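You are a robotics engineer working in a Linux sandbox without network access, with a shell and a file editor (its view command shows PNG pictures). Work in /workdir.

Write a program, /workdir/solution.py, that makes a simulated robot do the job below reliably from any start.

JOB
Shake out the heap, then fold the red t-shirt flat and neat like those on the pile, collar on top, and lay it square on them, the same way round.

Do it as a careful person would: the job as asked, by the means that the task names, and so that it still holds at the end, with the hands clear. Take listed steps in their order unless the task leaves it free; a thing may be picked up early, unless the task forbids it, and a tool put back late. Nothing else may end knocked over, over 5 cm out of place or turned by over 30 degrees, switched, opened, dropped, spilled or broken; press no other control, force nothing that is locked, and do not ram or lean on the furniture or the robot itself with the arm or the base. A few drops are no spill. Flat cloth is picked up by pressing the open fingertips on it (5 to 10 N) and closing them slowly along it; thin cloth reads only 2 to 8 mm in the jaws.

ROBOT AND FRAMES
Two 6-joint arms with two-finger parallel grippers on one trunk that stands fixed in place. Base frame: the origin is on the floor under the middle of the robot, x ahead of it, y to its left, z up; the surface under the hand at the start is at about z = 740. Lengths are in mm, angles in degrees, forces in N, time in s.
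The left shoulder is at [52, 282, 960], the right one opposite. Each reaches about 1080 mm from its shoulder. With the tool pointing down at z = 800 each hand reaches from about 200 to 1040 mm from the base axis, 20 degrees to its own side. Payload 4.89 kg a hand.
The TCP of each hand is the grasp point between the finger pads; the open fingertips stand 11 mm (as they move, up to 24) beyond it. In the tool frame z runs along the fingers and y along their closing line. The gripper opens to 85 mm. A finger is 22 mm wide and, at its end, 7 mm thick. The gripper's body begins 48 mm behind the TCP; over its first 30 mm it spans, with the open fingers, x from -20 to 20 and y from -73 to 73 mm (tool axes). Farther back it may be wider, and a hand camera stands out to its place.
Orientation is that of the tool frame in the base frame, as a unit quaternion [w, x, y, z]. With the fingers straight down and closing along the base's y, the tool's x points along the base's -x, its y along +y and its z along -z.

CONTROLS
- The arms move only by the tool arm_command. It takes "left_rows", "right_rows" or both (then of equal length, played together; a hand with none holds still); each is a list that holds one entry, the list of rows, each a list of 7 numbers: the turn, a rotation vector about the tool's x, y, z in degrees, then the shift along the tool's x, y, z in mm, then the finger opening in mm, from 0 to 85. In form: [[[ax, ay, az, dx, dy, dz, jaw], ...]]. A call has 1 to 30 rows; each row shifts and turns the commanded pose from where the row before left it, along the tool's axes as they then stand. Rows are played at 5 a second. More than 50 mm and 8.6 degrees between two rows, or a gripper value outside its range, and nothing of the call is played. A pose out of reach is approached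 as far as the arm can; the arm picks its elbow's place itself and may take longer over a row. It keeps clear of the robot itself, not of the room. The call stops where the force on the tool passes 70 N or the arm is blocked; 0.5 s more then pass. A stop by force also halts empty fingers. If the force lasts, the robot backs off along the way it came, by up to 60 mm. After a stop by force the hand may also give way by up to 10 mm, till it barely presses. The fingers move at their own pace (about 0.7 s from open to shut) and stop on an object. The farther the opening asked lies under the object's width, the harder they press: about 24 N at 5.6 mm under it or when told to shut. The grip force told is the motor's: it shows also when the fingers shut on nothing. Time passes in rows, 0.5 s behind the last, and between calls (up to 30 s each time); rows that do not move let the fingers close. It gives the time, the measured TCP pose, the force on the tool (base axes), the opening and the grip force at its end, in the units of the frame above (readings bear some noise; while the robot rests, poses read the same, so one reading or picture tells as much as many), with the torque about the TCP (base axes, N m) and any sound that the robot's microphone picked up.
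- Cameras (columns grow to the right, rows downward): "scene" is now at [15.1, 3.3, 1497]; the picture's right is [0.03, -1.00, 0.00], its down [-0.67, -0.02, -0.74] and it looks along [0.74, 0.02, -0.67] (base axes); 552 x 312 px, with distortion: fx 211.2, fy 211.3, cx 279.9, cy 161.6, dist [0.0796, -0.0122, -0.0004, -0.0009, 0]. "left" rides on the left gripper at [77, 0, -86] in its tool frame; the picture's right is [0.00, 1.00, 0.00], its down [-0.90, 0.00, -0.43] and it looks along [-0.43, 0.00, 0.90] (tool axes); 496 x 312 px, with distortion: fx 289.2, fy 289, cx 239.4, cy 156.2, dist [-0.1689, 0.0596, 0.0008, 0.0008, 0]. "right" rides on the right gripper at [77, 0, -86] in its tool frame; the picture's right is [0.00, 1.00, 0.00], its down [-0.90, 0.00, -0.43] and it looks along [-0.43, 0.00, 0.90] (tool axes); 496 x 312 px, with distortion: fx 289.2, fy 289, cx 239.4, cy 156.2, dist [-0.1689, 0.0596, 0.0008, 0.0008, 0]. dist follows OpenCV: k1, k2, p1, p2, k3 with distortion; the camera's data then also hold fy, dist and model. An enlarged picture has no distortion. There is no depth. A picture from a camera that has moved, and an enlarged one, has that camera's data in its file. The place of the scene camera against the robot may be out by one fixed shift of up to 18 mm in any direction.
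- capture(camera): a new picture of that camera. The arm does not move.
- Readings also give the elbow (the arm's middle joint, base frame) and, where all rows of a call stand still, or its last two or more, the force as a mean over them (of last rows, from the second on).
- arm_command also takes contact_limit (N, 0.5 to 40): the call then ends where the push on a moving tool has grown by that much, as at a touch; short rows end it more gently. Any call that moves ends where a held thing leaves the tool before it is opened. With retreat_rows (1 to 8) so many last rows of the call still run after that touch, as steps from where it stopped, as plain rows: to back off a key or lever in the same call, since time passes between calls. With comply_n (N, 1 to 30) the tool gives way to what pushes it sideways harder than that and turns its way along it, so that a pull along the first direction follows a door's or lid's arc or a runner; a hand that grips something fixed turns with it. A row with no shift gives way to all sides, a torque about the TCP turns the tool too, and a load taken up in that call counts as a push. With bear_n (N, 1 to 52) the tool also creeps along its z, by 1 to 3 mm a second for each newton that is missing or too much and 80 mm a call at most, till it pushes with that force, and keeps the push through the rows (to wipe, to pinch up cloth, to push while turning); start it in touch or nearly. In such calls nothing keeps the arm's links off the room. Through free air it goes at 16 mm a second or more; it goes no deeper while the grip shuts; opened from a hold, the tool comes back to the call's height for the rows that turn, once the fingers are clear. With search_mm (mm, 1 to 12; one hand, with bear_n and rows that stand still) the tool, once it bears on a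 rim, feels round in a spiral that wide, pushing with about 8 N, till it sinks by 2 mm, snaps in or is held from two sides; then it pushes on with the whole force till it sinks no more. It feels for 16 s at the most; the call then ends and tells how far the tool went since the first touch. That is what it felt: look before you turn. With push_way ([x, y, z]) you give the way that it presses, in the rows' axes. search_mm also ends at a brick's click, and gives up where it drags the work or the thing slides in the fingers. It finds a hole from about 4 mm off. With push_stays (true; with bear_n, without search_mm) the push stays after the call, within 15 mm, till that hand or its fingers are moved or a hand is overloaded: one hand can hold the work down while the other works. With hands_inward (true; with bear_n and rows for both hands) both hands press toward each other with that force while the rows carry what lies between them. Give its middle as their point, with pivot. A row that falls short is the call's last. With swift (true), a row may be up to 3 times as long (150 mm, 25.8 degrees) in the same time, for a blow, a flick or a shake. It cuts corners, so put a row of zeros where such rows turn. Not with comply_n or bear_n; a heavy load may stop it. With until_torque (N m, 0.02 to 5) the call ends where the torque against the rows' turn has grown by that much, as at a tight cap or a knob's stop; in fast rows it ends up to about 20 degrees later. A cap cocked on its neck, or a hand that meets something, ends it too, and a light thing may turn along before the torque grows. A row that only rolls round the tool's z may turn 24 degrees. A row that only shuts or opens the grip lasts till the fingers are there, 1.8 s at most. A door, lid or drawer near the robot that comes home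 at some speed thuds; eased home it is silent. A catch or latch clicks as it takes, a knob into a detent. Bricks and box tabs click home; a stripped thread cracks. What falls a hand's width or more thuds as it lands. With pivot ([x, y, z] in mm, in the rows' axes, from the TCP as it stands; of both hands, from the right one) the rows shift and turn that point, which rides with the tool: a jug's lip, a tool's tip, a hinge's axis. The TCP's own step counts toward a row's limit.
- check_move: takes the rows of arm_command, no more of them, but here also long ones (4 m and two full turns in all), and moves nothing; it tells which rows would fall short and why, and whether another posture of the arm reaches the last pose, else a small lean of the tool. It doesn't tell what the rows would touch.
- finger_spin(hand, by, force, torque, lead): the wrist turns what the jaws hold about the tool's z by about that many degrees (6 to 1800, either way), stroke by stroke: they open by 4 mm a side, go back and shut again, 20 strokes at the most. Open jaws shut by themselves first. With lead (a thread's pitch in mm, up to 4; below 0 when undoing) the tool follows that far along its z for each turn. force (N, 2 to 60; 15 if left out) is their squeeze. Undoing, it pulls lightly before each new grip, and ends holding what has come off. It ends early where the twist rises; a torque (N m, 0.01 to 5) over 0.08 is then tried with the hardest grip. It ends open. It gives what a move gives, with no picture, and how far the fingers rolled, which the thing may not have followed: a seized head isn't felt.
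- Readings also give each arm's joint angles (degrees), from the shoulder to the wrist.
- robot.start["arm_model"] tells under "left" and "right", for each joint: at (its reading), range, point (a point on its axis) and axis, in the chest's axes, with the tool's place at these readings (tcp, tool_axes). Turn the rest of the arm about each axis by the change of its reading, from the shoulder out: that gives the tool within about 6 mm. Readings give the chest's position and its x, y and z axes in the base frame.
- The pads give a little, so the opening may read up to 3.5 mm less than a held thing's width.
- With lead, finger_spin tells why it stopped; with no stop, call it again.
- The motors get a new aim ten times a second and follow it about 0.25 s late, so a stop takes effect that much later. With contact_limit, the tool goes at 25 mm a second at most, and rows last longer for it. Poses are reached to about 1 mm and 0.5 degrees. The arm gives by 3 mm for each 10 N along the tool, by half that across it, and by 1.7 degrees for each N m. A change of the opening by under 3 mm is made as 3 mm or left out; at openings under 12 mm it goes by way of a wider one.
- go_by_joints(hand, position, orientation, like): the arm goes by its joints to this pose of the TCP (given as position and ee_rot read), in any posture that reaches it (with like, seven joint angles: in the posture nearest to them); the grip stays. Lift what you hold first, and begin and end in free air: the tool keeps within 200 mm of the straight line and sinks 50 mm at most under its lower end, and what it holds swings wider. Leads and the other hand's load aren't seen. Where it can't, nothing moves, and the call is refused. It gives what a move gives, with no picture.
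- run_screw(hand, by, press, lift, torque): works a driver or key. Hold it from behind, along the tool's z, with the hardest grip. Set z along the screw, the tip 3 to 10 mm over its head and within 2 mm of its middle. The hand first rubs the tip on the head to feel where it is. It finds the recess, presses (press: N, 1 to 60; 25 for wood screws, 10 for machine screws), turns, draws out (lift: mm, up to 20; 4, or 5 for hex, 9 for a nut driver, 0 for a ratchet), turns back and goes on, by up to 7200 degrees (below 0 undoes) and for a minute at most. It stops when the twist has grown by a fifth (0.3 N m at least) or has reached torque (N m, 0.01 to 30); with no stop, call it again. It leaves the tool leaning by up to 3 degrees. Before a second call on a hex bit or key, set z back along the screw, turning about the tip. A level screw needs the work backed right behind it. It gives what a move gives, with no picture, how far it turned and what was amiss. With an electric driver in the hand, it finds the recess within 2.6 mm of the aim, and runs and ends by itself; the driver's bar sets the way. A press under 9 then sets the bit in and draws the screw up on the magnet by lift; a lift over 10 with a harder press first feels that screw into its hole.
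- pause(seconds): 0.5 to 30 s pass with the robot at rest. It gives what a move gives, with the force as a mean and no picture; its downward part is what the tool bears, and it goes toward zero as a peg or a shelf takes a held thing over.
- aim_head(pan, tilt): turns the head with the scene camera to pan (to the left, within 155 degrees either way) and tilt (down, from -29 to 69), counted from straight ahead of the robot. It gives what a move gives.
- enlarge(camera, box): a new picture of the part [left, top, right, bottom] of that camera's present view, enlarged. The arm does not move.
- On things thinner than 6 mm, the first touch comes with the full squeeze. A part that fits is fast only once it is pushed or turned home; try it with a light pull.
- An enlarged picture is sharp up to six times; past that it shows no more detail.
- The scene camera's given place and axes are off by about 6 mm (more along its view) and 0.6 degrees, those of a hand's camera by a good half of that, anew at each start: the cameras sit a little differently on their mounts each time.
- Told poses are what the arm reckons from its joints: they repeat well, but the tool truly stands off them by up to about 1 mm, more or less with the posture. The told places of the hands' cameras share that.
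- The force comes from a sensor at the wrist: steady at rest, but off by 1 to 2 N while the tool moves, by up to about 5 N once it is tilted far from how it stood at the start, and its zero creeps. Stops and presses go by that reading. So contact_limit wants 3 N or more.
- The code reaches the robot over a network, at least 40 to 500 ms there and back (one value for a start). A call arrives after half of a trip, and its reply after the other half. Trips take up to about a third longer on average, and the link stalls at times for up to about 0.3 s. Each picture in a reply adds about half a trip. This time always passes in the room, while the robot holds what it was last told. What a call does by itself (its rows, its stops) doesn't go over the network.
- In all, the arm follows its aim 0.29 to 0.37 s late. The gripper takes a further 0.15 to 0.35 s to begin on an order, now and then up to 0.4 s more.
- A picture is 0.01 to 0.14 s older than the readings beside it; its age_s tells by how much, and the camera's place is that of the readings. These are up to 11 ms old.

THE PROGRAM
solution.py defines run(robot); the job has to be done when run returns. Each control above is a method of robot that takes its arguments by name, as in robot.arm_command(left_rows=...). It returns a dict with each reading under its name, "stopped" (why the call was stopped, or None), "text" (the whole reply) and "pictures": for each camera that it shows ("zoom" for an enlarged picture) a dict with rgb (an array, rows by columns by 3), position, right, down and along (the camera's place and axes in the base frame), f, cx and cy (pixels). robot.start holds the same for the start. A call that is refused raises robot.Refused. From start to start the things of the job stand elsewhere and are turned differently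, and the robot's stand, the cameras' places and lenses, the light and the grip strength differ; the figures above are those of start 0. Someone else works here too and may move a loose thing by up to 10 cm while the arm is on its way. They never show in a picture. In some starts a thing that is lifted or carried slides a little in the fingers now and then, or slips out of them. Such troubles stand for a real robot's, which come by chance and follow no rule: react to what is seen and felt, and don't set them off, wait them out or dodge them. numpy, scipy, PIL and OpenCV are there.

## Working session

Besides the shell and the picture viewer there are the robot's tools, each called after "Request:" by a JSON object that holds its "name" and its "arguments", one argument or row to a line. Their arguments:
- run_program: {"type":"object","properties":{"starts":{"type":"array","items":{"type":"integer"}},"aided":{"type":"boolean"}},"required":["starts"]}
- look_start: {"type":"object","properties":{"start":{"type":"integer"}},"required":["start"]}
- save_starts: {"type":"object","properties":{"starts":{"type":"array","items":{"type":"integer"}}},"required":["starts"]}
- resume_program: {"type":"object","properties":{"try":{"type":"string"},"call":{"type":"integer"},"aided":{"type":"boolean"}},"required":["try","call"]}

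Start 0 reads:
time_s: 0.0
left_position: [674.8, 249.4, 1050.8]
left_ee_rot: [0.0, 0.0, 1.0, 0.0]
left_force: [0.0, 0.0, 0.0]
left_moment: [0.0, 0.0, 0.0]
left_finger_gap: 85.1
left_finger_force: 0.1
left_joint angles: [3.4, 18.9, 0.0, 81.2, 100.2, 90.0, 3.4]
left_elbow: [196.9, 405.1, 1362.0]
right_position: [527.5, -188.3, 1090.1]
right_ee_rot: [-0.001, 0.0, 1.0, 0.0]
right_force: [0.0, 0.0, 0.0]
right_moment: [0.0, 0.0, 0.0]
right_finger_gap: 85.1
right_finger_force: 0.1
right_joint angles: [11.5, 2.2, 0.0, 95.5, 97.5, 90.0, 11.4]
right_elbow: [74.9, -410.0, 1384.8]
chest position: [-0.1, 0.1, 960.0]
chest axes: [[1.0, 0.0, 0.0], [0.0, 1.0, 0.0], [0.0, 0.0, 1.0]]
head pan, tilt: [1.9, 42.2]
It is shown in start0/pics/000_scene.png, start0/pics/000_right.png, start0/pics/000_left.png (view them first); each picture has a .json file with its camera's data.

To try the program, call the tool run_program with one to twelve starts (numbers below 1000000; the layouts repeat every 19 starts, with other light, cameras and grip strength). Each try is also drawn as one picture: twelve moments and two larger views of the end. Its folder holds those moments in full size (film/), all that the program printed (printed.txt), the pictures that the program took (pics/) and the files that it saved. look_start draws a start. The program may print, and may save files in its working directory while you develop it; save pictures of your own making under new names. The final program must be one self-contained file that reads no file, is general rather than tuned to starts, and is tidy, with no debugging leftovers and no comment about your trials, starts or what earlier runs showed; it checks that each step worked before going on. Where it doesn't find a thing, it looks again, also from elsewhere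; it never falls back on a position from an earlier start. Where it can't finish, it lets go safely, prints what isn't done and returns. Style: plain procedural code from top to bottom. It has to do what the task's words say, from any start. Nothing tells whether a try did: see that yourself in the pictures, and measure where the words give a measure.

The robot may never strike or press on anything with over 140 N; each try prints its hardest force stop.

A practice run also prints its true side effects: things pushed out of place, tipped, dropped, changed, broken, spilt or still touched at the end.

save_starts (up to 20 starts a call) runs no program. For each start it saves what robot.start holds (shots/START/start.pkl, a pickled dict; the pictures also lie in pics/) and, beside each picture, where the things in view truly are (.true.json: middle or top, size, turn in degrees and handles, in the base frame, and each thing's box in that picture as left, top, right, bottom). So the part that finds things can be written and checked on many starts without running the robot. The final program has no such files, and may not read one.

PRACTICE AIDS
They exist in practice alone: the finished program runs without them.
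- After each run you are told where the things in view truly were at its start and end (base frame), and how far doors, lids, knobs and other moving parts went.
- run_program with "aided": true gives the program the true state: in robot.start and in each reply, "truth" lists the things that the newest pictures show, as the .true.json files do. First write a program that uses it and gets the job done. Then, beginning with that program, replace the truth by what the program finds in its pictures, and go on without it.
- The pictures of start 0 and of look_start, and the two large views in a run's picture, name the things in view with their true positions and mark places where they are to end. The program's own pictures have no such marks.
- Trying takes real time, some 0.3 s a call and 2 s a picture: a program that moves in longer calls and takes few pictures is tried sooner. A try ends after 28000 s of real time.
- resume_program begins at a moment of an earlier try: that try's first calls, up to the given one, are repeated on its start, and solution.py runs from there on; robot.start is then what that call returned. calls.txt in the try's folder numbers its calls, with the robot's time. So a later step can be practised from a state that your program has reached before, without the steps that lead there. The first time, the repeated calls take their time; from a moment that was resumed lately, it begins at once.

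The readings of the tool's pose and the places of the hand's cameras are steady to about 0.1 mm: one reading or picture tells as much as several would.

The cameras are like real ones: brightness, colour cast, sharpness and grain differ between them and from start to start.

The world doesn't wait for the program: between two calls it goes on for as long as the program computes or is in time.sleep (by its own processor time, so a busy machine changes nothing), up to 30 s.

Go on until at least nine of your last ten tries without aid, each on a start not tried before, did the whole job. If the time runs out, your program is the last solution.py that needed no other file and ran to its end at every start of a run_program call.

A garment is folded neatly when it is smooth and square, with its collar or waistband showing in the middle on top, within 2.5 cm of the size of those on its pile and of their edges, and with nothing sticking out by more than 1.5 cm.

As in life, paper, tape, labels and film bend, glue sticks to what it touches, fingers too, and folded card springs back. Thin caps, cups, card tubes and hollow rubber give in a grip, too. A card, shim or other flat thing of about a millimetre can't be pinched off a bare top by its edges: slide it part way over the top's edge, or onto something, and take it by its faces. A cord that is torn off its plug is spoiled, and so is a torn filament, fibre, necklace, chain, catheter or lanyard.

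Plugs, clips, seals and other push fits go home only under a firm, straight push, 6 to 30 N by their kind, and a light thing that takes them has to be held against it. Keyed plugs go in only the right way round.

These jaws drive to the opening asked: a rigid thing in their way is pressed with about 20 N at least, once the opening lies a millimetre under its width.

```bash
cd /workdir; ls -laR . | head -50; cat start0/pics/*.json; nproc; free -g; python3 -c "import sys; print(sys.version)"; pip list 2>/dev/null
```

```text
.:
total 16
drwxr-xr-x  4 agent agent 4096 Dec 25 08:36 .
drwxr-xr-x 22 root  root  4096 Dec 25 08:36 ..
drwxr-xr-x  2 agent agent 4096 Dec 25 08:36 pics
drwxr-xr-x  3 agent agent 4096 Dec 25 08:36 start0

./pics:
total 8
drwxr-xr-x 2 agent agent 4096 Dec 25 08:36 .
drwxr-xr-x 4 agent agent 4096 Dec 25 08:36 ..

./start0:
total 12
drwxr-xr-x 3 agent agent 4096 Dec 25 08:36 .
drwxr-xr-x 4 agent agent 4096 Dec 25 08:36 ..
drwxr-xr-x 2 agent agent 4096 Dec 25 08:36 pics

./start0/pics:
total 644
drwxr-xr-x 2 agent agent   4096 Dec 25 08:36 .
drwxr-xr-x 3 agent agent   4096 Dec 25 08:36 ..
-rw-r--r-- 1 agent agent    266 Jan  1  1970 000_left.json
-rw-r--r-- 1 agent agent 210838 Jan  1  1970 000_left.png
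-rw-r--r-- 1 agent agent    273 Jan  1  1970 000_right.json
-rw-r--r-- 1 agent agent 172929 Jan  1  1970 000_right.png
-rw-r--r-- 1 agent agent    271 Jan  1  1970 000_scene.json
-rw-r--r-- 1 agent agent 247496 Jan  1  1970 000_scene.png
{"position": [599.0, 249.2, 1136.3], "right": [-0.0, 1.0, 0.0001], "down": [0.9022, -0.0, 0.4312], "along": [0.4312, 0.0001, -0.9022], "f": 289.2, "cx": 239.4, "cy": 156.2, "fy": 289.0, "dist": [-0.1689, 0.0596, 0.0008, 0.0008, 0], "model": "radial", "age_s": 0.034}{"position": [450.7, -188.6, 1176.7], "right": [-0.0006, 1.0, -0.0002], "down": [0.9035, 0.0006, 0.4286], "along": [0.4286, 0.0001, -0.9035], "f": 289.2, "cx": 239.4, "cy": 156.2, "fy": 289.0, "dist": [-0.1689, 0.0596, 0.0008, 0.0008, 0], "model": "radial", "age_s": 0.044}{"position": [15.1, 3.3, 1497.0], "right": [0.033, -0.9995, 0.0], "down": [-0.6711, -0.0222, -0.741], "along": [0.7406, 0.0245, -0.6715], "f": 211.2, "cx": 279.9, "cy": 161.6, "fy": 211.3, "dist": [0.0796, -0.0122, -0.0004, -0.0009, 0], "model": "radial", "age_s": 0.047}2
               total        used        free      shared  buff/cache   available
Mem:               3           0           3           0           0           3
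Swap:              0           0           0
3.13.15 (main, Aug  5 2026, 12:25:43) [GCC 15.3.0]
```

View /workdir/start0/pics/000_scene.png

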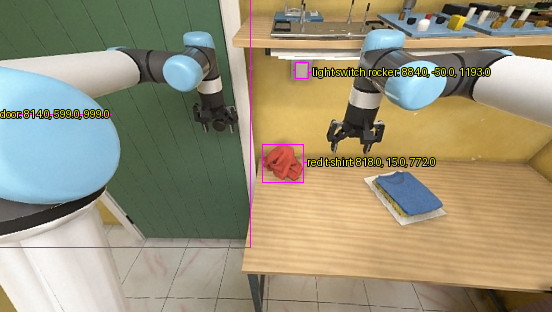

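View /workdir/start0/pics/000_right.png

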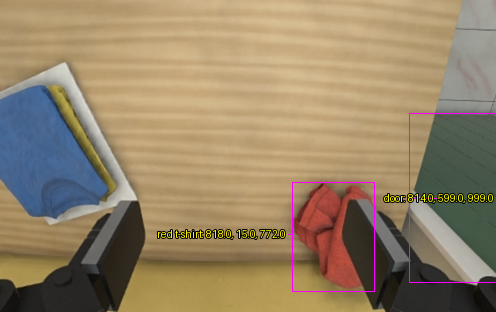

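View /workdir/start0/pics/000_left.png

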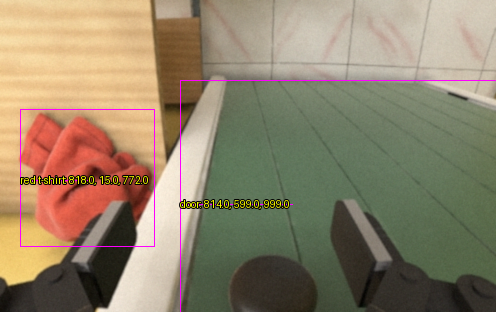

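Request:
{"name": "save_starts", "arguments": {
  "starts": [0,1,2,3,4,5,6,7,8,9,10,11,12,13,14,15,16,17,18]
}}

```text
shots/0: start.pkl, pics/000_scene.true.json, pics/000_right.true.json, pics/000_left.true.json
shots/1: start.pkl, pics/000_scene.true.json, pics/000_right.true.json, pics/000_left.true.json
shots/2: start.pkl, pics/000_scene.true.json, pics/000_right.true.json, pics/000_left.true.json
shots/3: start.pkl, pics/000_scene.true.json, pics/000_right.true.json, pics/000_left.true.json
shots/4: start.pkl, pics/000_scene.true.json, pics/000_right.true.json, pics/000_left.true.json
shots/5: start.pkl, pics/000_scene.true.json, pics/000_right.true.json, pics/000_left.true.json
shots/6: start.pkl, pics/000_scene.true.json, pics/000_right.true.json, pics/000_left.true.json
shots/7: start.pkl, pics/000_scene.true.json, pics/000_right.true.json, pics/000_left.true.json
shots/8: start.pkl, pics/000_scene.true.json, pics/000_right.true.json, pics/000_left.true.json
shots/9: start.pkl, pics/000_scene.true.json, pics/000_right.true.json, pics/000_left.true.json
shots/10: start.pkl, pics/000_scene.true.json, pics/000_right.true.json, pics/000_left.true.json
shots/11: start.pkl, pics/000_scene.true.json, pics/000_right.true.json, pics/000_left.true.json
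shots/12: start.pkl, pics/000_scene.true.json, pics/000_right.true.json, pics/000_left.true.json
shots/13: start.pkl, pics/000_scene.true.json, pics/000_right.true.json, pics/000_left.true.json
shots/14: start.pkl, pics/000_scene.true.json, pics/000_right.true.json, pics/000_left.true.json
shots/15: start.pkl, pics/000_scene.true.json, pics/000_right.true.json, pics/000_left.true.json
shots/16: start.pkl, pics/000_scene.true.json, pics/000_right.true.json, pics/000_left.true.json
shots/17: start.pkl, pics/000_scene.true.json, pics/000_right.true.json, pics/000_left.true.json
shots/18: start.pkl, pics/000_scene.true.json, pics/000_right.true.json, pics/000_left.true.json
```

```bash
cd /workdir; python3 -c "
import numpy, scipy, cv2, PIL
print(numpy.__version__, scipy.__version__, cv2.__version__, PIL.__version__)
"; python3 -c "import matplotlib" ; which gcc g++ cc; ls -R shots | head -40
```

```text
2.3.5 1.16.1 4.12.0 12.3.0
shots:
0
1
10
11
12
13
14
15
16
17
18
2
3
4
5
6
7
8
9

shots/0:
pics
start.pkl

shots/0/pics:
000_left.json
000_left.png
000_left.true.json
000_right.json
000_right.png
000_right.true.json
000_scene.json
000_scene.png
000_scene.true.json

shots/1:
pics
start.pkl
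Traceback (most recent call last):
  File "<string>", line 1, in <module>
    import matplotlib
ModuleNotFoundError: No module named 'matplotlib'
which: no gcc in (/usr/local/sbin:/usr/local/bin:/usr/sbin:/usr/bin:/sbin:/bin)
which: no g++ in (/usr/local/sbin:/usr/local/bin:/usr/sbin:/usr/bin:/sbin:/bin)
which: no cc in (/usr/local/sbin:/usr/local/bin:/usr/sbin:/usr/bin:/sbin:/bin)
```

```bash
cd /workdir; for i in $(seq 0 18); do echo $i; cat shots/$i/pics/000_scene.true.json; echo; done | cut -c1-900; python3 -c "
import pickle
s=pickle.load(open('shots/0/start.pkl','rb'))
for k,v in s.items():
    if k=='pictures':
        for c,p in v.items(): print(c,{a:(b if a!='rgb' else b.shape) for a,b in p.items()})
    else: print(k,repr(v))
"
mkdir -p v; python3 -c "
import cv2,numpy as np
for g in range(0,19,6):
    ims=[]
    for i in range(g,g+6):
        im=cv2.imread(f'shots/{min(i,18)}/pics/000_scene.png'); im=cv2.resize(im,None,fx=1.4,fy=1.4,interpolation=cv2.INTER_CUBIC); cv2.putText(im,str(i),(5,25),0,0.9,(0,0,255),2); ims.append(im)
    cv2.imwrite(f'v/sc{g}.png',np.vstack([np.hstack(ims[k:k+2]) for k in (0,2,4)]))
"
```

```text
0
{"time_s": 0.0, "things": [{"name": "red t-shirt", "centre": [818.0, 15.0, 772.0], "corners": [[706.0, -44.0, 749.0], [784.0, -88.0, 742.0], [899.0, 3.0, 743.0], [855.0, 122.0, 744.0]], "top_z": 851.0, "own_corners": [[806.0, 93.0, 741.0], [821.0, 22.0, 741.0], [725.0, -44.0, 741.0], [885.0, 75.0, 741.0]], "lies_open": 0.2, "neck": [804.0, -71.0, 745.0], "box": [262, 144, 303, 182]}, {"name": "door", "centre": [814.0, 599.0, 999.0], "handles": [[744.0, 272.0, 1020.0]], "moves": "turns", "axis": [0.0, 0.0, -1.0], "pivot": [790.0, 992.0, 1000.0], "now": 0.0, "shut_open": [0.0, 100.0], "box": [-27, -13, 250, 247]}, {"name": "light switch rocker",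 "centre": [884.0, -50.0, 1193.0], "handles": [[884.0, -50.0, 1173.0]], "moves": "turns", "axis": [0.0, -1.0, 0.0], "pivot": [885.0, -50.0, 1193.0], "now": 7.0, "shut_open": [-7.0, 7.0], "box": [295, 62, 308, 78]}]}
1
{"time_s": 0.0, "things": [{"name": "red t-shirt", "centre": [793.0, -241.0, 772.0], "corners": [[670.0, -275.0, 748.0], [737.0, -334.0, 742.0], [900.0, -182.0, 743.0], [855.0, -147.0, 744.0]], "top_z": 851.0, "own_corners": [[798.0, -162.0, 741.0], [797.0, -235.0, 741.0], [689.0, -278.0, 741.0], [876.0, -196.0, 741.0]], "lies_open": 0.2, "neck": [760.0, -322.0, 745.0], "box": [272, 137, 317, 176]}, {"name": "door", "centre": [864.0, 349.0, 999.0], "handles": [[794.0, 22.0, 1020.0]], "moves": "turns", "axis": [0.0, 0.0, -1.0], "pivot": [840.0, 742.0, 1000.0], "now": 0.0, "shut_open": [0.0, 100.0], "box": [-24, -12, 260, 267]}, {"name": "light switch rocker", "centre": [934.0, -300.0, 1193.0], "handles": [[934.0, -300.0, 1173.0]], "moves": "turns", "axis": [0.0, -1.0, 0.0], "pivot": [935.0, -300.0, 1193.0], "now": 7.0, "shut_open": [-7.0, 7.0], "box": [298, 38, 311, 55]}]}
2
{"time_s": 0.0, "things": [{"name": "red t-shirt", "centre": [774.0, 45.0, 772.0], "corners": [[659.0, -5.0, 748.0], [733.0, -56.0, 742.0], [849.0, 7.0, 742.0], [822.0, 148.0, 744.0]], "top_z": 852.0, "own_corners": [[771.0, 123.0, 741.0], [780.0, 51.0, 741.0], [678.0, -6.0, 741.0], [842.0, 95.0, 741.0]], "lies_open": 0.19, "neck": [754.0, -41.0, 745.0], "box": [258, 143, 294, 177]}, {"name": "door", "centre": [764.0, 649.0, 999.0], "handles": [[694.0, 322.0, 1020.0]], "moves": "turns", "axis": [0.0, 0.0, -1.0], "pivot": [740.0, 1042.0, 1000.0], "now": 0.0, "shut_open": [0.0, 100.0], "box": [-27, -13, 242, 235]}, {"name": "light switch rocker", "centre": [834.0, 0.0, 1193.0], "handles":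 [[834.0, 0.0, 1173.0]], "moves": "turns", "axis": [0.0, -1.0, 0.0], "pivot": [835.0, 0.0, 1193.0], "now": 7.0, "shut_open": [-7.0, 7.0], "box": [281, 66, 292, 81]}]}
3
{"time_s": 0.0, "things": [{"name": "red t-shirt", "centre": [822.0, -139.0, 772.0], "corners": [[699.0, -166.0, 748.0], [763.0, -229.0, 742.0], [899.0, -181.0, 749.0], [886.0, -47.0, 743.0]], "top_z": 852.0, "own_corners": [[833.0, -60.0, 741.0], [828.0, -133.0, 741.0], [718.0, -170.0, 741.0], [890.0, -103.0, 746.0]], "lies_open": 0.19, "neck": [786.0, -218.0, 745.0], "box": [263, 141, 300, 174]}, {"name": "door", "centre": [814.0, 450.0, 999.0], "handles": [[744.0, 122.0, 1020.0]], "moves": "turns", "axis": [0.0, 0.0, -1.0], "pivot": [790.0, 842.0, 1000.0], "now": 0.0, "shut_open": [0.0, 100.0], "box": [-26, -13, 256, 258]}, {"name": "light switch rocker", "centre": [884.0, -200.0, 1193.0], "handles": [[885.0, -200.0, 1173.0]], "moves": "turns", "axis": [0.0, -1.0, 0.0], "pivot": [885.0, -200.0, 1193.0], "now": 7.0, "shut_open": [-7.0, 7.0], "box": [289, 64, 299, 78]}]}
4
{"time_s": 0.0, "things": [{"name": "red t-shirt", "centre": [827.0, -165.0, 773.0], "corners": [[709.0, -208.0, 748.0], [780.0, -263.0, 742.0], [898.0, -203.0, 753.0], [881.0, -65.0, 743.0]], "top_z": 852.0, "own_corners": [[828.0, -86.0, 741.0], [833.0, -159.0, 741.0], [728.0, -210.0, 741.0], [894.0, -118.0, 747.0]], "lies_open": 0.19, "neck": [801.0, -249.0, 745.0], "box": [259, 143, 294, 174]}, {"name": "door", "centre": [814.0, 449.0, 999.0], "handles": [[744.0, 122.0, 1020.0]], "moves": "turns", "axis": [0.0, 0.0, -1.0], "pivot": [790.0, 842.0, 1000.0], "now": 0.0, "shut_open": [0.0, 100.0], "box": [-27, -13, 250, 263]}, {"name": "light switch rocker", "centre": [884.0, -200.0, 1193.0], "handles": [[884.0, -200.0, 1173.0]], "moves":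 "turns", "axis": [0.0, -1.0, 0.0], "pivot": [885.0, -200.0, 1193.0], "now": 7.0, "shut_open": [-7.0, 7.0], "box": [276, 73, 286, 87]}]}
5
{"time_s": 0.0, "things": [{"name": "red t-shirt", "centre": [750.0, -167.0, 771.0], "corners": [[622.0, -168.0, 749.0], [672.0, -244.0, 742.0], [848.0, -169.0, 746.0], [836.0, -97.0, 744.0]], "top_z": 851.0, "own_corners": [[776.0, -96.0, 733.0], [755.0, -163.0, 741.0], [639.0, -177.0, 741.0], [839.0, -145.0, 742.0]], "lies_open": 0.2, "neck": [697.0, -237.0, 745.0], "box": [253, 133, 293, 180]}, {"name": "door", "centre": [764.0, 350.0, 999.0], "handles": [[694.0, 22.0, 1020.0]], "moves": "turns", "axis": [0.0, 0.0, -1.0], "pivot": [740.0, 742.0, 1000.0], "now": 0.0, "shut_open": [0.0, 100.0], "box": [-24, -12, 252, 289]}, {"name": "light switch rocker", "centre": [834.0, -300.0, 1193.0], "handles": [[835.0, -300.0, 1173.0]], "moves": "turns", "axis": [0.0, -1.0, 0.0], "pivot": [835.0, -300.0, 1193.0], "now": 7.0, "shut_open": [-7.0, 7.0], "box": [293, 24, 308, 44]}]}
6
{"time_s": 0.0, "things": [{"name": "red t-shirt", "centre": [783.0, -314.0, 772.0], "corners": [[684.0, -394.0, 748.0], [770.0, -422.0, 742.0], [857.0, -217.0, 743.0], [802.0, -203.0, 744.0]], "top_z": 851.0, "own_corners": [[755.0, -240.0, 741.0], [784.0, -307.0, 741.0], [703.0, -390.0, 741.0], [840.0, -239.0, 741.0]], "lies_open": 0.2, "neck": [786.0, -401.0, 745.0], "box": [205, 111, 251, 143]}, {"name": "light switch rocker", "centre": [884.0, -350.0, 1193.0], "handles": [[884.0, -350.0, 1173.0]], "moves": "turns", "axis": [0.0, -1.0, 0.0], "pivot": [885.0, -350.0, 1193.0], "now": 7.0, "shut_open": [-7.0, 7.0], "box": [189, 12, 205, 34]}, {"name": "door", "centre": [814.0, 299.0, 999.0], "handles": [[744.0, -28.0, 1020.0]], "moves": "turns", "axis": [0.0, 0.0, -1.0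], "pivot": [790.0, 692.0, 1000.0], "now": 0.0, "shut_open": [0.0, 100.0], "box": [-26, -12, 219, 295]}]}
7
{"time_s": 0.0, "things": [{"name": "red t-shirt", "centre": [756.0, -71.0, 772.0], "corners": [[632.0, -102.0, 749.0], [698.0, -163.0, 742.0], [839.0, -103.0, 744.0], [814.0, 23.0, 742.0]], "top_z": 851.0, "own_corners": [[762.0, 8.0, 741.0], [760.0, -65.0, 741.0], [651.0, -106.0, 741.0], [836.0, -27.0, 741.0]], "lies_open": 0.2, "neck": [722.0, -151.0, 745.0], "box": [235, 134, 278, 175]}, {"name": "door", "centre": [764.0, 549.0, 999.0], "handles": [[694.0, 222.0, 1020.0]], "moves": "turns", "axis": [0.0, 0.0, -1.0], "pivot": [740.0, 942.0, 1000.0], "now": 0.0, "shut_open": [0.0, 100.0], "box": [-26, -12, 224, 272]}, {"name": "light switch rocker", "centre": [834.0, -100.0, 1193.0], "handles": [[834.0, -100.0, 1173.0]], "moves": "turns", "axis": [0.0, -1.0, 0.0], "pivot": [835.0, -100.0, 1193.0], "now": 7.0, "shut_open": [-7.0, 7.0], "box": [244, 39, 258, 58]}]}
8
{"time_s": 0.0, "things": [{"name": "red t-shirt", "centre": [785.0, -129.0, 772.0], "corners": [[658.0, -142.0, 749.0], [715.0, -212.0, 742.0], [895.0, -99.0, 746.0], [862.0, -47.0, 744.0]], "top_z": 851.0, "own_corners": [[803.0, -52.0, 741.0], [790.0, -124.0, 741.0], [676.0, -149.0, 741.0], [874.0, -99.0, 741.0]], "lies_open": 0.2, "neck": [740.0, -204.0, 745.0], "box": [242, 139, 281, 177]}, {"name": "light switch rocker", "centre": [884.0, -150.0, 1193.0], "handles": [[884.0, -150.0, 1173.0]], "moves": "turns", "axis": [0.0, -1.0, 0.0], "pivot": [885.0, -150.0, 1193.0], "now": 7.0, "shut_open": [-7.0, 7.0], "box": [247, 52, 260, 68]}, {"name": "door", "centre": [814.0, 499.0, 999.0], "handles": [[744.0, 172.0, 1020.0]], "moves": "turns", "axis": [0.0, 0.0, -1.0], "pivot": [790.0, 892.0, 1000.0], "now":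 0.0, "shut_open": [0.0, 100.0], "box": [-27, -13, 234, 276]}]}
9
{"time_s": 0.0, "things": [{"name": "red t-shirt", "centre": [712.0, 34.0, 772.0], "corners": [[597.0, -21.0, 749.0], [674.0, -68.0, 742.0], [799.0, 86.0, 745.0], [756.0, 138.0, 744.0]], "top_z": 851.0, "own_corners": [[703.0, 112.0, 741.0], [716.0, 40.0, 741.0], [617.0, -22.0, 741.0], [784.0, 93.0, 741.0]], "lies_open": 0.2, "neck": [695.0, -51.0, 745.0], "box": [248, 134, 294, 177]}, {"name": "door", "centre": [714.0, 649.0, 999.0], "handles": [[644.0, 322.0, 1020.0]], "moves": "turns", "axis": [0.0, 0.0, -1.0], "pivot": [690.0, 1042.0, 1000.0], "now": 0.0, "shut_open": [0.0, 100.0], "box": [-24, -12, 230, 247]}, {"name": "light switch rocker", "centre": [784.0, 0.0, 1193.0], "handles": [[784.0, 0.0, 1173.0]], "moves": "turns", "axis": [0.0, -1.0, 0.0], "pivot": [785.0, 0.0, 1193.0], "now": 7.0, "shut_open": [-7.0, 7.0], "box": [268, 35, 282, 54]}]}
10
{"time_s": 0.0, "things": [{"name": "red t-shirt", "centre": [706.0, -274.0, 772.0], "corners": [[579.0, -270.0, 748.0], [626.0, -347.0, 742.0], [826.0, -250.0, 743.0], [794.0, -203.0, 744.0]], "top_z": 851.0, "own_corners": [[734.0, -200.0, 741.0], [712.0, -270.0, 741.0], [596.0, -279.0, 741.0], [799.0, -255.0, 741.0]], "lies_open": 0.21, "neck": [652.0, -342.0, 745.0], "box": [281, 137, 320, 177]}, {"name": "door", "centre": [764.0, 350.0, 999.0], "handles": [[694.0, 22.0, 1020.0]], "moves": "turns", "axis": [0.0, 0.0, -1.0], "pivot": [740.0, 742.0, 1000.0], "now": 0.0, "shut_open": [0.0, 100.0], "box": [-28, -14, 261, 261]}, {"name": "light switch rocker", "centre": [834.0, -300.0, 1193.0], "handles": [[835.0, -300.0, 1173.0]], "moves": "turns", "axis": [0.0, -1.0, 0.0], "pivot": [835.0, -300.0, 1193.0], "now": 7.0, "shut_open": [-7.0, 7.0], "box": [299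, 42, 313, 59]}]}
11
{"time_s": 0.0, "things": [{"name": "red t-shirt", "centre": [776.0, -237.0, 772.0], "corners": [[681.0, -322.0, 748.0], [768.0, -346.0, 742.0], [846.0, -137.0, 743.0], [790.0, -125.0, 744.0]], "top_z": 851.0, "own_corners": [[745.0, -164.0, 741.0], [777.0, -230.0, 741.0], [699.0, -317.0, 741.0], [830.0, -160.0, 741.0]], "lies_open": 0.21, "neck": [782.0, -324.0, 745.0], "box": [245, 141, 295, 178]}, {"name": "door", "centre": [864.0, 350.0, 999.0], "handles": [[794.0, 22.0, 1020.0]], "moves": "turns", "axis": [0.0, 0.0, -1.0], "pivot": [840.0, 742.0, 1000.0], "now": 0.0, "shut_open": [0.0, 100.0], "box": [-24, -11, 242, 294]}]}
12
{"time_s": 0.0, "things": [{"name": "red t-shirt", "centre": [700.0, -41.0, 772.0], "corners": [[572.0, -45.0, 749.0], [624.0, -119.0, 742.0], [818.0, -9.0, 743.0], [782.0, 36.0, 744.0]], "top_z": 851.0, "own_corners": [[723.0, 35.0, 741.0], [705.0, -36.0, 741.0], [590.0, -53.0, 741.0], [791.0, -16.0, 741.0]], "lies_open": 0.21, "neck": [649.0, -112.0, 745.0], "box": [279, 133, 315, 173]}, {"name": "door", "centre": [764.0, 549.0, 999.0], "handles": [[694.0, 222.0, 1020.0]], "moves": "turns", "axis": [0.0, 0.0, -1.0], "pivot": [740.0, 942.0, 1000.0], "now": 0.0, "shut_open": [0.0, 100.0], "box": [-25, -12, 265, 215]}, {"name": "folded blue t-shirt", "centre": [520.0, -525.0, 779.0], "size": [189.0, 229.0, 21.0], "yaw": -121.0, "tilt": 0, "foot_top_z": [769.0, 790.0], "box": [386, 163, 443, 218]}, {"name": "folded yellow t-shirt", "centre": [528.0, -522.0, 758.0], "size": [189.0, 229.0, 2
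13
{"time_s": 0.0, "things": [{"name": "red t-shirt", "centre": [765.0, -21.0, 772.0], "corners": [[639.0, -34.0, 749.0], [696.0, -105.0, 742.0], [839.0, -73.0, 750.0], [841.0, 62.0, 744.0]], "top_z": 852.0, "own_corners": [[784.0, 56.0, 741.0], [771.0, -16.0, 741.0], [657.0, -41.0, 741.0], [846.0, 10.0, 746.0]], "lies_open": 0.2, "neck": [721.0, -96.0, 745.0], "box": [255, 143, 293, 182]}, {"name": "light switch rocker", "centre": [834.0, -100.0, 1193.0], "handles": [[834.0, -100.0, 1173.0]], "moves": "turns", "axis": [0.0, -1.0, 0.0], "pivot": [835.0, -100.0, 1193.0], "now": 7.0, "shut_open": [-7.0, 7.0], "box": [287, 57, 299, 73]}, {"name": "door", "centre": [764.0, 549.0, 999.0], "handles": [[694.0, 222.0, 1020.0]], "moves": "turns", "axis": [0.0, 0.0, -1.0], "pivot": [740.0, 942.0, 1000.0], "now": 0.0, "shut_open": [0.0, 100.0], "box": [-28, -14, 248, 249]}]}
14
{"time_s": 0.0, "things": [{"name": "red t-shirt", "centre": [821.0, -106.0, 772.0], "corners": [[700.0, -138.0, 748.0], [766.0, -199.0, 742.0], [899.0, -144.0, 750.0], [882.0, -10.0, 744.0]], "top_z": 852.0, "own_corners": [[828.0, -27.0, 741.0], [827.0, -100.0, 741.0], [719.0, -143.0, 741.0], [885.0, -63.0, 744.0]], "lies_open": 0.2, "neck": [789.0, -187.0, 745.0], "box": [266, 146, 303, 181]}, {"name": "door", "centre": [814.0, 499.0, 999.0], "handles": [[744.0, 172.0, 1020.0]], "moves": "turns", "axis": [0.0, 0.0, -1.0], "pivot": [790.0, 892.0, 1000.0], "now": 0.0, "shut_open": [0.0, 100.0], "box": [-25, -12, 254, 255]}, {"name": "light switch rocker", "centre": [884.0, -150.0, 1193.0], "handles": [[884.0, -150.0, 1173.0]], "moves": "turns", "axis": [0.0, -1.0, 0.0], "pivot": [885.0, -150.0, 1193.0], "now": 7.0, "shut_open": [-7.0, 7.0], "box": [290, 69, 301, 83]}, {"name": "folded b
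15
{"time_s": 0.0, "things": [{"name": "red t-shirt", "centre": [769.0, 8.0, 772.0], "corners": [[642.0, -2.0, 748.0], [697.0, -73.0, 742.0], [885.0, 47.0, 743.0], [848.0, 90.0, 744.0]], "top_z": 851.0, "own_corners": [[788.0, 85.0, 741.0], [774.0, 14.0, 741.0], [660.0, -9.0, 741.0], [859.0, 38.0, 741.0]], "lies_open": 0.2, "neck": [722.0, -65.0, 745.0], "box": [268, 142, 313, 191]}, {"name": "door", "centre": [814.0, 599.0, 999.0], "handles": [[744.0, 272.0, 1020.0]], "moves": "turns", "axis": [0.0, 0.0, -1.0], "pivot": [790.0, 992.0, 1000.0], "now": 0.0, "shut_open": [0.0, 100.0], "box": [-24, -11, 250, 254]}, {"name": "folded blue t-shirt", "centre": [574.0, -496.0, 779.0], "size": [189.0, 229.0, 21.0], "yaw": -104.0, "tilt": 0, "foot_top_z": [769.0, 790.0], "box": [412, 182, 483, 247]}, {"name": "folded yellow t-shirt", "centre": [584.0, -496.0, 758.0], "size": [189.0, 229.0, 21.0], "ya
16
{"time_s": 0.0, "things": [{"name": "red t-shirt", "centre": [835.0, 140.0, 773.0], "corners": [[750.0, 48.0, 748.0], [838.0, 31.0, 742.0], [897.0, 243.0, 747.0], [840.0, 258.0, 742.0]], "top_z": 853.0, "own_corners": [[802.0, 211.0, 741.0], [839.0, 148.0, 741.0], [769.0, 55.0, 741.0], [882.0, 221.0, 741.0]], "lies_open": 0.2, "neck": [851.0, 53.0, 745.0], "box": [248, 145, 301, 187]}, {"name": "door", "centre": [814.0, 699.0, 999.0], "handles": [[744.0, 372.0, 1020.0]], "moves": "turns", "axis": [0.0, 0.0, -1.0], "pivot": [790.0, 1092.0, 1000.0], "now": 0.0, "shut_open": [0.0, 100.0], "box": [-24, -11, 239, 265]}, {"name": "light switch rocker", "centre": [884.0, 50.0, 1193.0], "handles": [[884.0, 50.0, 1173.0]], "moves": "turns", "axis": [0.0, -1.0, 0.0], "pivot": [885.0, 50.0, 1193.0], "now": 7.0, "shut_open": [-7.0, 7.0], "box": [297, 51, 312, 70]}, {"name": "folded blue t-shirt",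 "c
17
{"time_s": 0.0, "things": [{"name": "red t-shirt", "centre": [762.0, -69.0, 772.0], "corners": [[635.0, -64.0, 748.0], [681.0, -141.0, 742.0], [882.0, -44.0, 743.0], [850.0, 3.0, 744.0]], "top_z": 851.0, "own_corners": [[791.0, 6.0, 741.0], [768.0, -64.0, 741.0], [652.0, -73.0, 741.0], [855.0, -50.0, 741.0]], "lies_open": 0.21, "neck": [707.0, -136.0, 745.0], "box": [262, 144, 298, 183]}, {"name": "light switch rocker", "centre": [884.0, -150.0, 1193.0], "handles": [[884.0, -150.0, 1173.0]], "moves": "turns", "axis": [0.0, -1.0, 0.0], "pivot": [885.0, -150.0, 1193.0], "now": 7.0, "shut_open": [-7.0, 7.0], "box": [293, 53, 305, 69]}]}
18
{"time_s": 0.0, "things": [{"name": "red t-shirt", "centre": [829.0, -15.0, 773.0], "corners": [[715.0, -68.0, 748.0], [791.0, -117.0, 742.0], [899.0, -52.0, 744.0], [875.0, 90.0, 743.0]], "top_z": 852.0, "own_corners": [[823.0, 64.0, 742.0], [835.0, -8.0, 741.0], [734.0, -69.0, 741.0], [882.0, 39.0, 747.0]], "lies_open": 0.19, "neck": [811.0, -101.0, 745.0], "box": [250, 138, 293, 177]}, {"name": "folded blue t-shirt", "centre": [621.0, -494.0, 779.0], "size": [189.0, 229.0, 21.0], "yaw": -99.0, "tilt": 0, "foot_top_z": [769.0, 790.0], "box": [361, 165, 418, 207]}, {"name": "folded yellow t-shirt", "centre": [631.0, -497.0, 758.0], "size": [189.0, 229.0, 21.0], "yaw": -101.0, "tilt": 0, "foot_top_z": [746.0, 770.0], "box": [359, 168, 412, 209]}, {"name": "white laundry board", "centre": [627.0, -490.0, 744.0], "size": [210.0, 260.0, 8.0], "yaw": -100.0, "tilt": 0, "foot_top_z": [740.0, 
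stopped None
text 'time_s: 0.0\nleft_position: [674.8, 249.4, 1050.8]\nleft_ee_rot: [0.0, 0.0, 1.0, 0.0]\nleft_force: [0.0, 0.0, 0.0]\nleft_moment: [0.0, 0.0, 0.0]\nleft_finger_gap: 85.1\nleft_finger_force: 0.1\nleft_joint angles: [3.4, 18.9, 0.0, 81.2, 100.2, 90.0, 3.4]\nleft_elbow: [196.9, 405.1, 1362.0]\nright_position: [527.5, -188.3, 1090.1]\nright_ee_rot: [-0.001, 0.0, 1.0, 0.0]\nright_force: [0.0, 0.0, 0.0]\nright_moment: [0.0, 0.0, 0.0]\nright_finger_gap: 85.1\nright_finger_force: 0.1\nright_joint angles: [11.5, 2.2, 0.0, 95.5, 97.5, 90.0, 11.4]\nright_elbow: [74.9, -410.0, 1384.8]\nchest position: [-0.1, 0.1, 960.0]\nchest axes: [[1.0, 0.0, 0.0], [0.0, 1.0, 0.0], [0.0, 0.0, 1.0]]\nhead pan, tilt: [1.9, 42.2]'
time_s 0.0
left_position [674.8, 249.4, 1050.8]
left_ee_rot [0.0, 0.0, 1.0, 0.0]
left_force [0.0, 0.0, 0.0]
left_moment [0.0, 0.0, 0.0]
left_finger_gap 85.1
left_finger_force 0.1
left_joint angles [3.4, 18.9, 0.0, 81.2, 100.2, 90.0, 3.4]
left_elbow [196.9, 405.1, 1362.0]
right_position [527.5, -188.3, 1090.1]
right_ee_rot [-0.001, 0.0, 1.0, 0.0]
right_force [0.0, 0.0, 0.0]
right_moment [0.0, 0.0, 0.0]
right_finger_gap 85.1
right_finger_force 0.1
right_joint angles [11.5, 2.2, 0.0, 95.5, 97.5, 90.0, 11.4]
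right_elbow [74.9, -410.0, 1384.8]
chest position [-0.1, 0.1, 960.0]
chest axes [[1.0, 0.0, 0.0], [0.0, 1.0, 0.0], [0.0, 0.0, 1.0]]
head pan, tilt [1.9, 42.2]
scene {'position': array([  15.1,    3.3, 1497. ]), 'right': array([ 0.033 , -0.9995,  0.    ]), 'down': array([-0.6711, -0.0222, -0.741 ]), 'along': array([ 0.7406,  0.0245, -0.6715]), 'f': 211.2, 'cx': 279.9, 'cy': 161.6, 'fy': 211.3, 'dist': array([ 0.0796, -0.0122, -0.0004, -0.0009,  0.    ]), 'model': 'radial', 'age_s': 0.047, 'rgb': (312, 552, 3)}
right {'position': array([ 450.7, -188.6, 1176.7]), 'right': array([-6.e-04,  1.e+00, -2.e-04]), 'down': array([9.035e-01, 6.000e-04, 4.286e-01]), 'along': array([ 4.286e-01,  1.000e-04, -9.035e-01]), 'f': 289.2, 'cx': 239.4, 'cy': 156.2, 'fy': 289.0, 'dist': array([-0.1689,  0.0596,  0.0008,  0.0008,  0.    ]), 'model': 'radial', 'age_s': 0.044, 'rgb': (312, 496, 3)}
left {'position': array([ 599. ,  249.2, 1136.3]), 'right': array([-0.e+00,  1.e+00,  1.e-04]), 'down': array([ 0.9022, -0.    ,  0.4312]), 'along': array([ 4.312e-01,  1.000e-04, -9.022e-01]), 'f': 289.2, 'cx': 239.4, 'cy': 156.2, 'fy': 289.0, 'dist': array([-0.1689,  0.0596,  0.0008,  0.0008,  0.    ]), 'model': 'radial', 'age_s': 0.034, 'rgb': (312, 496, 3)}
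arm_model {'left': {'at': [3.4, 18.95, 0.0, 81.22, 100.2, 90.01, 3.39], 'range': [[-170.0, 170.0], [-95.0, 112.0], [0.0, 0.0], [2.0, 164.0], [-66.0, 273.0], [-170.0, 170.0], [-175.0, 175.0]], 'point': [[60.0, 420.0, 0.0], [51.8, 282.2, 0.0], [51.8, 282.2, 0.0], [197.3, 404.8, 402.0], [582.5, 382.0, 332.8], [575.0, 255.2, 332.8], [674.8, 249.3, 232.8]], 'axis': [[0.0, 0.0, -1.0], [0.0593, 0.9982, 0.0], [0.0, 0.0, 0.0], [0.0593, 0.9982, 0.0], [-0.0593, -0.9982, 0.0], [0.9982, -0.0593, 0.0005], [-0.0005, -0.0002, 1.0]], 'slides': [False, False, False, False, False, False, False], 'tcp': [674.9, 249.3, 90.8], 'tool_axes': [[-1.0, 0.0001, -0.0005], [0.0001, 1.0, 0.0002], [0.0005, 0.0002, -1.0]]}, 'right': {'at': [11.48, 2.2, 0.0, 95.47, 97.53, 89.96, 11.45], 'range': [[-170.0, 170.0], [-95.0, 112.0], [0.0, 0.0], [2.0, 164.0], [-66.0, 273.0], [-170.0, 170.0], [-175.0, 175.0]], 'point': [[60.0, -420.0, 0.0], [32.5, -284.8, 0.0], [32.5, -284.8, 0.0], [74.6, -409.9, 424.7], [455.3, -332.6, 372.3], [430.1, -208.1, 372.3], [527.8, -188.2, 272.1]], 'axis': [[0.0, 0.0, 1.0], [-0.199, 0.98, 0.0], [0.0, 0.0, 0.0], [-0.199, 0.98, 0.0], [0.199, -0.98, 0.0], [-0.98, -0.199, 0.0025], [-0.0026, 0.0001, -1.0]], 'slides': [False, False, False, False, False, False, False], 'tcp': [527.4, -188.2, 130.0], 'tool_axes': [[-1.0, -0.0006, 0.0026], [-0.0006, 1.0, 0.0001], [-0.0026, 0.0001, -1.0]]}}
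```

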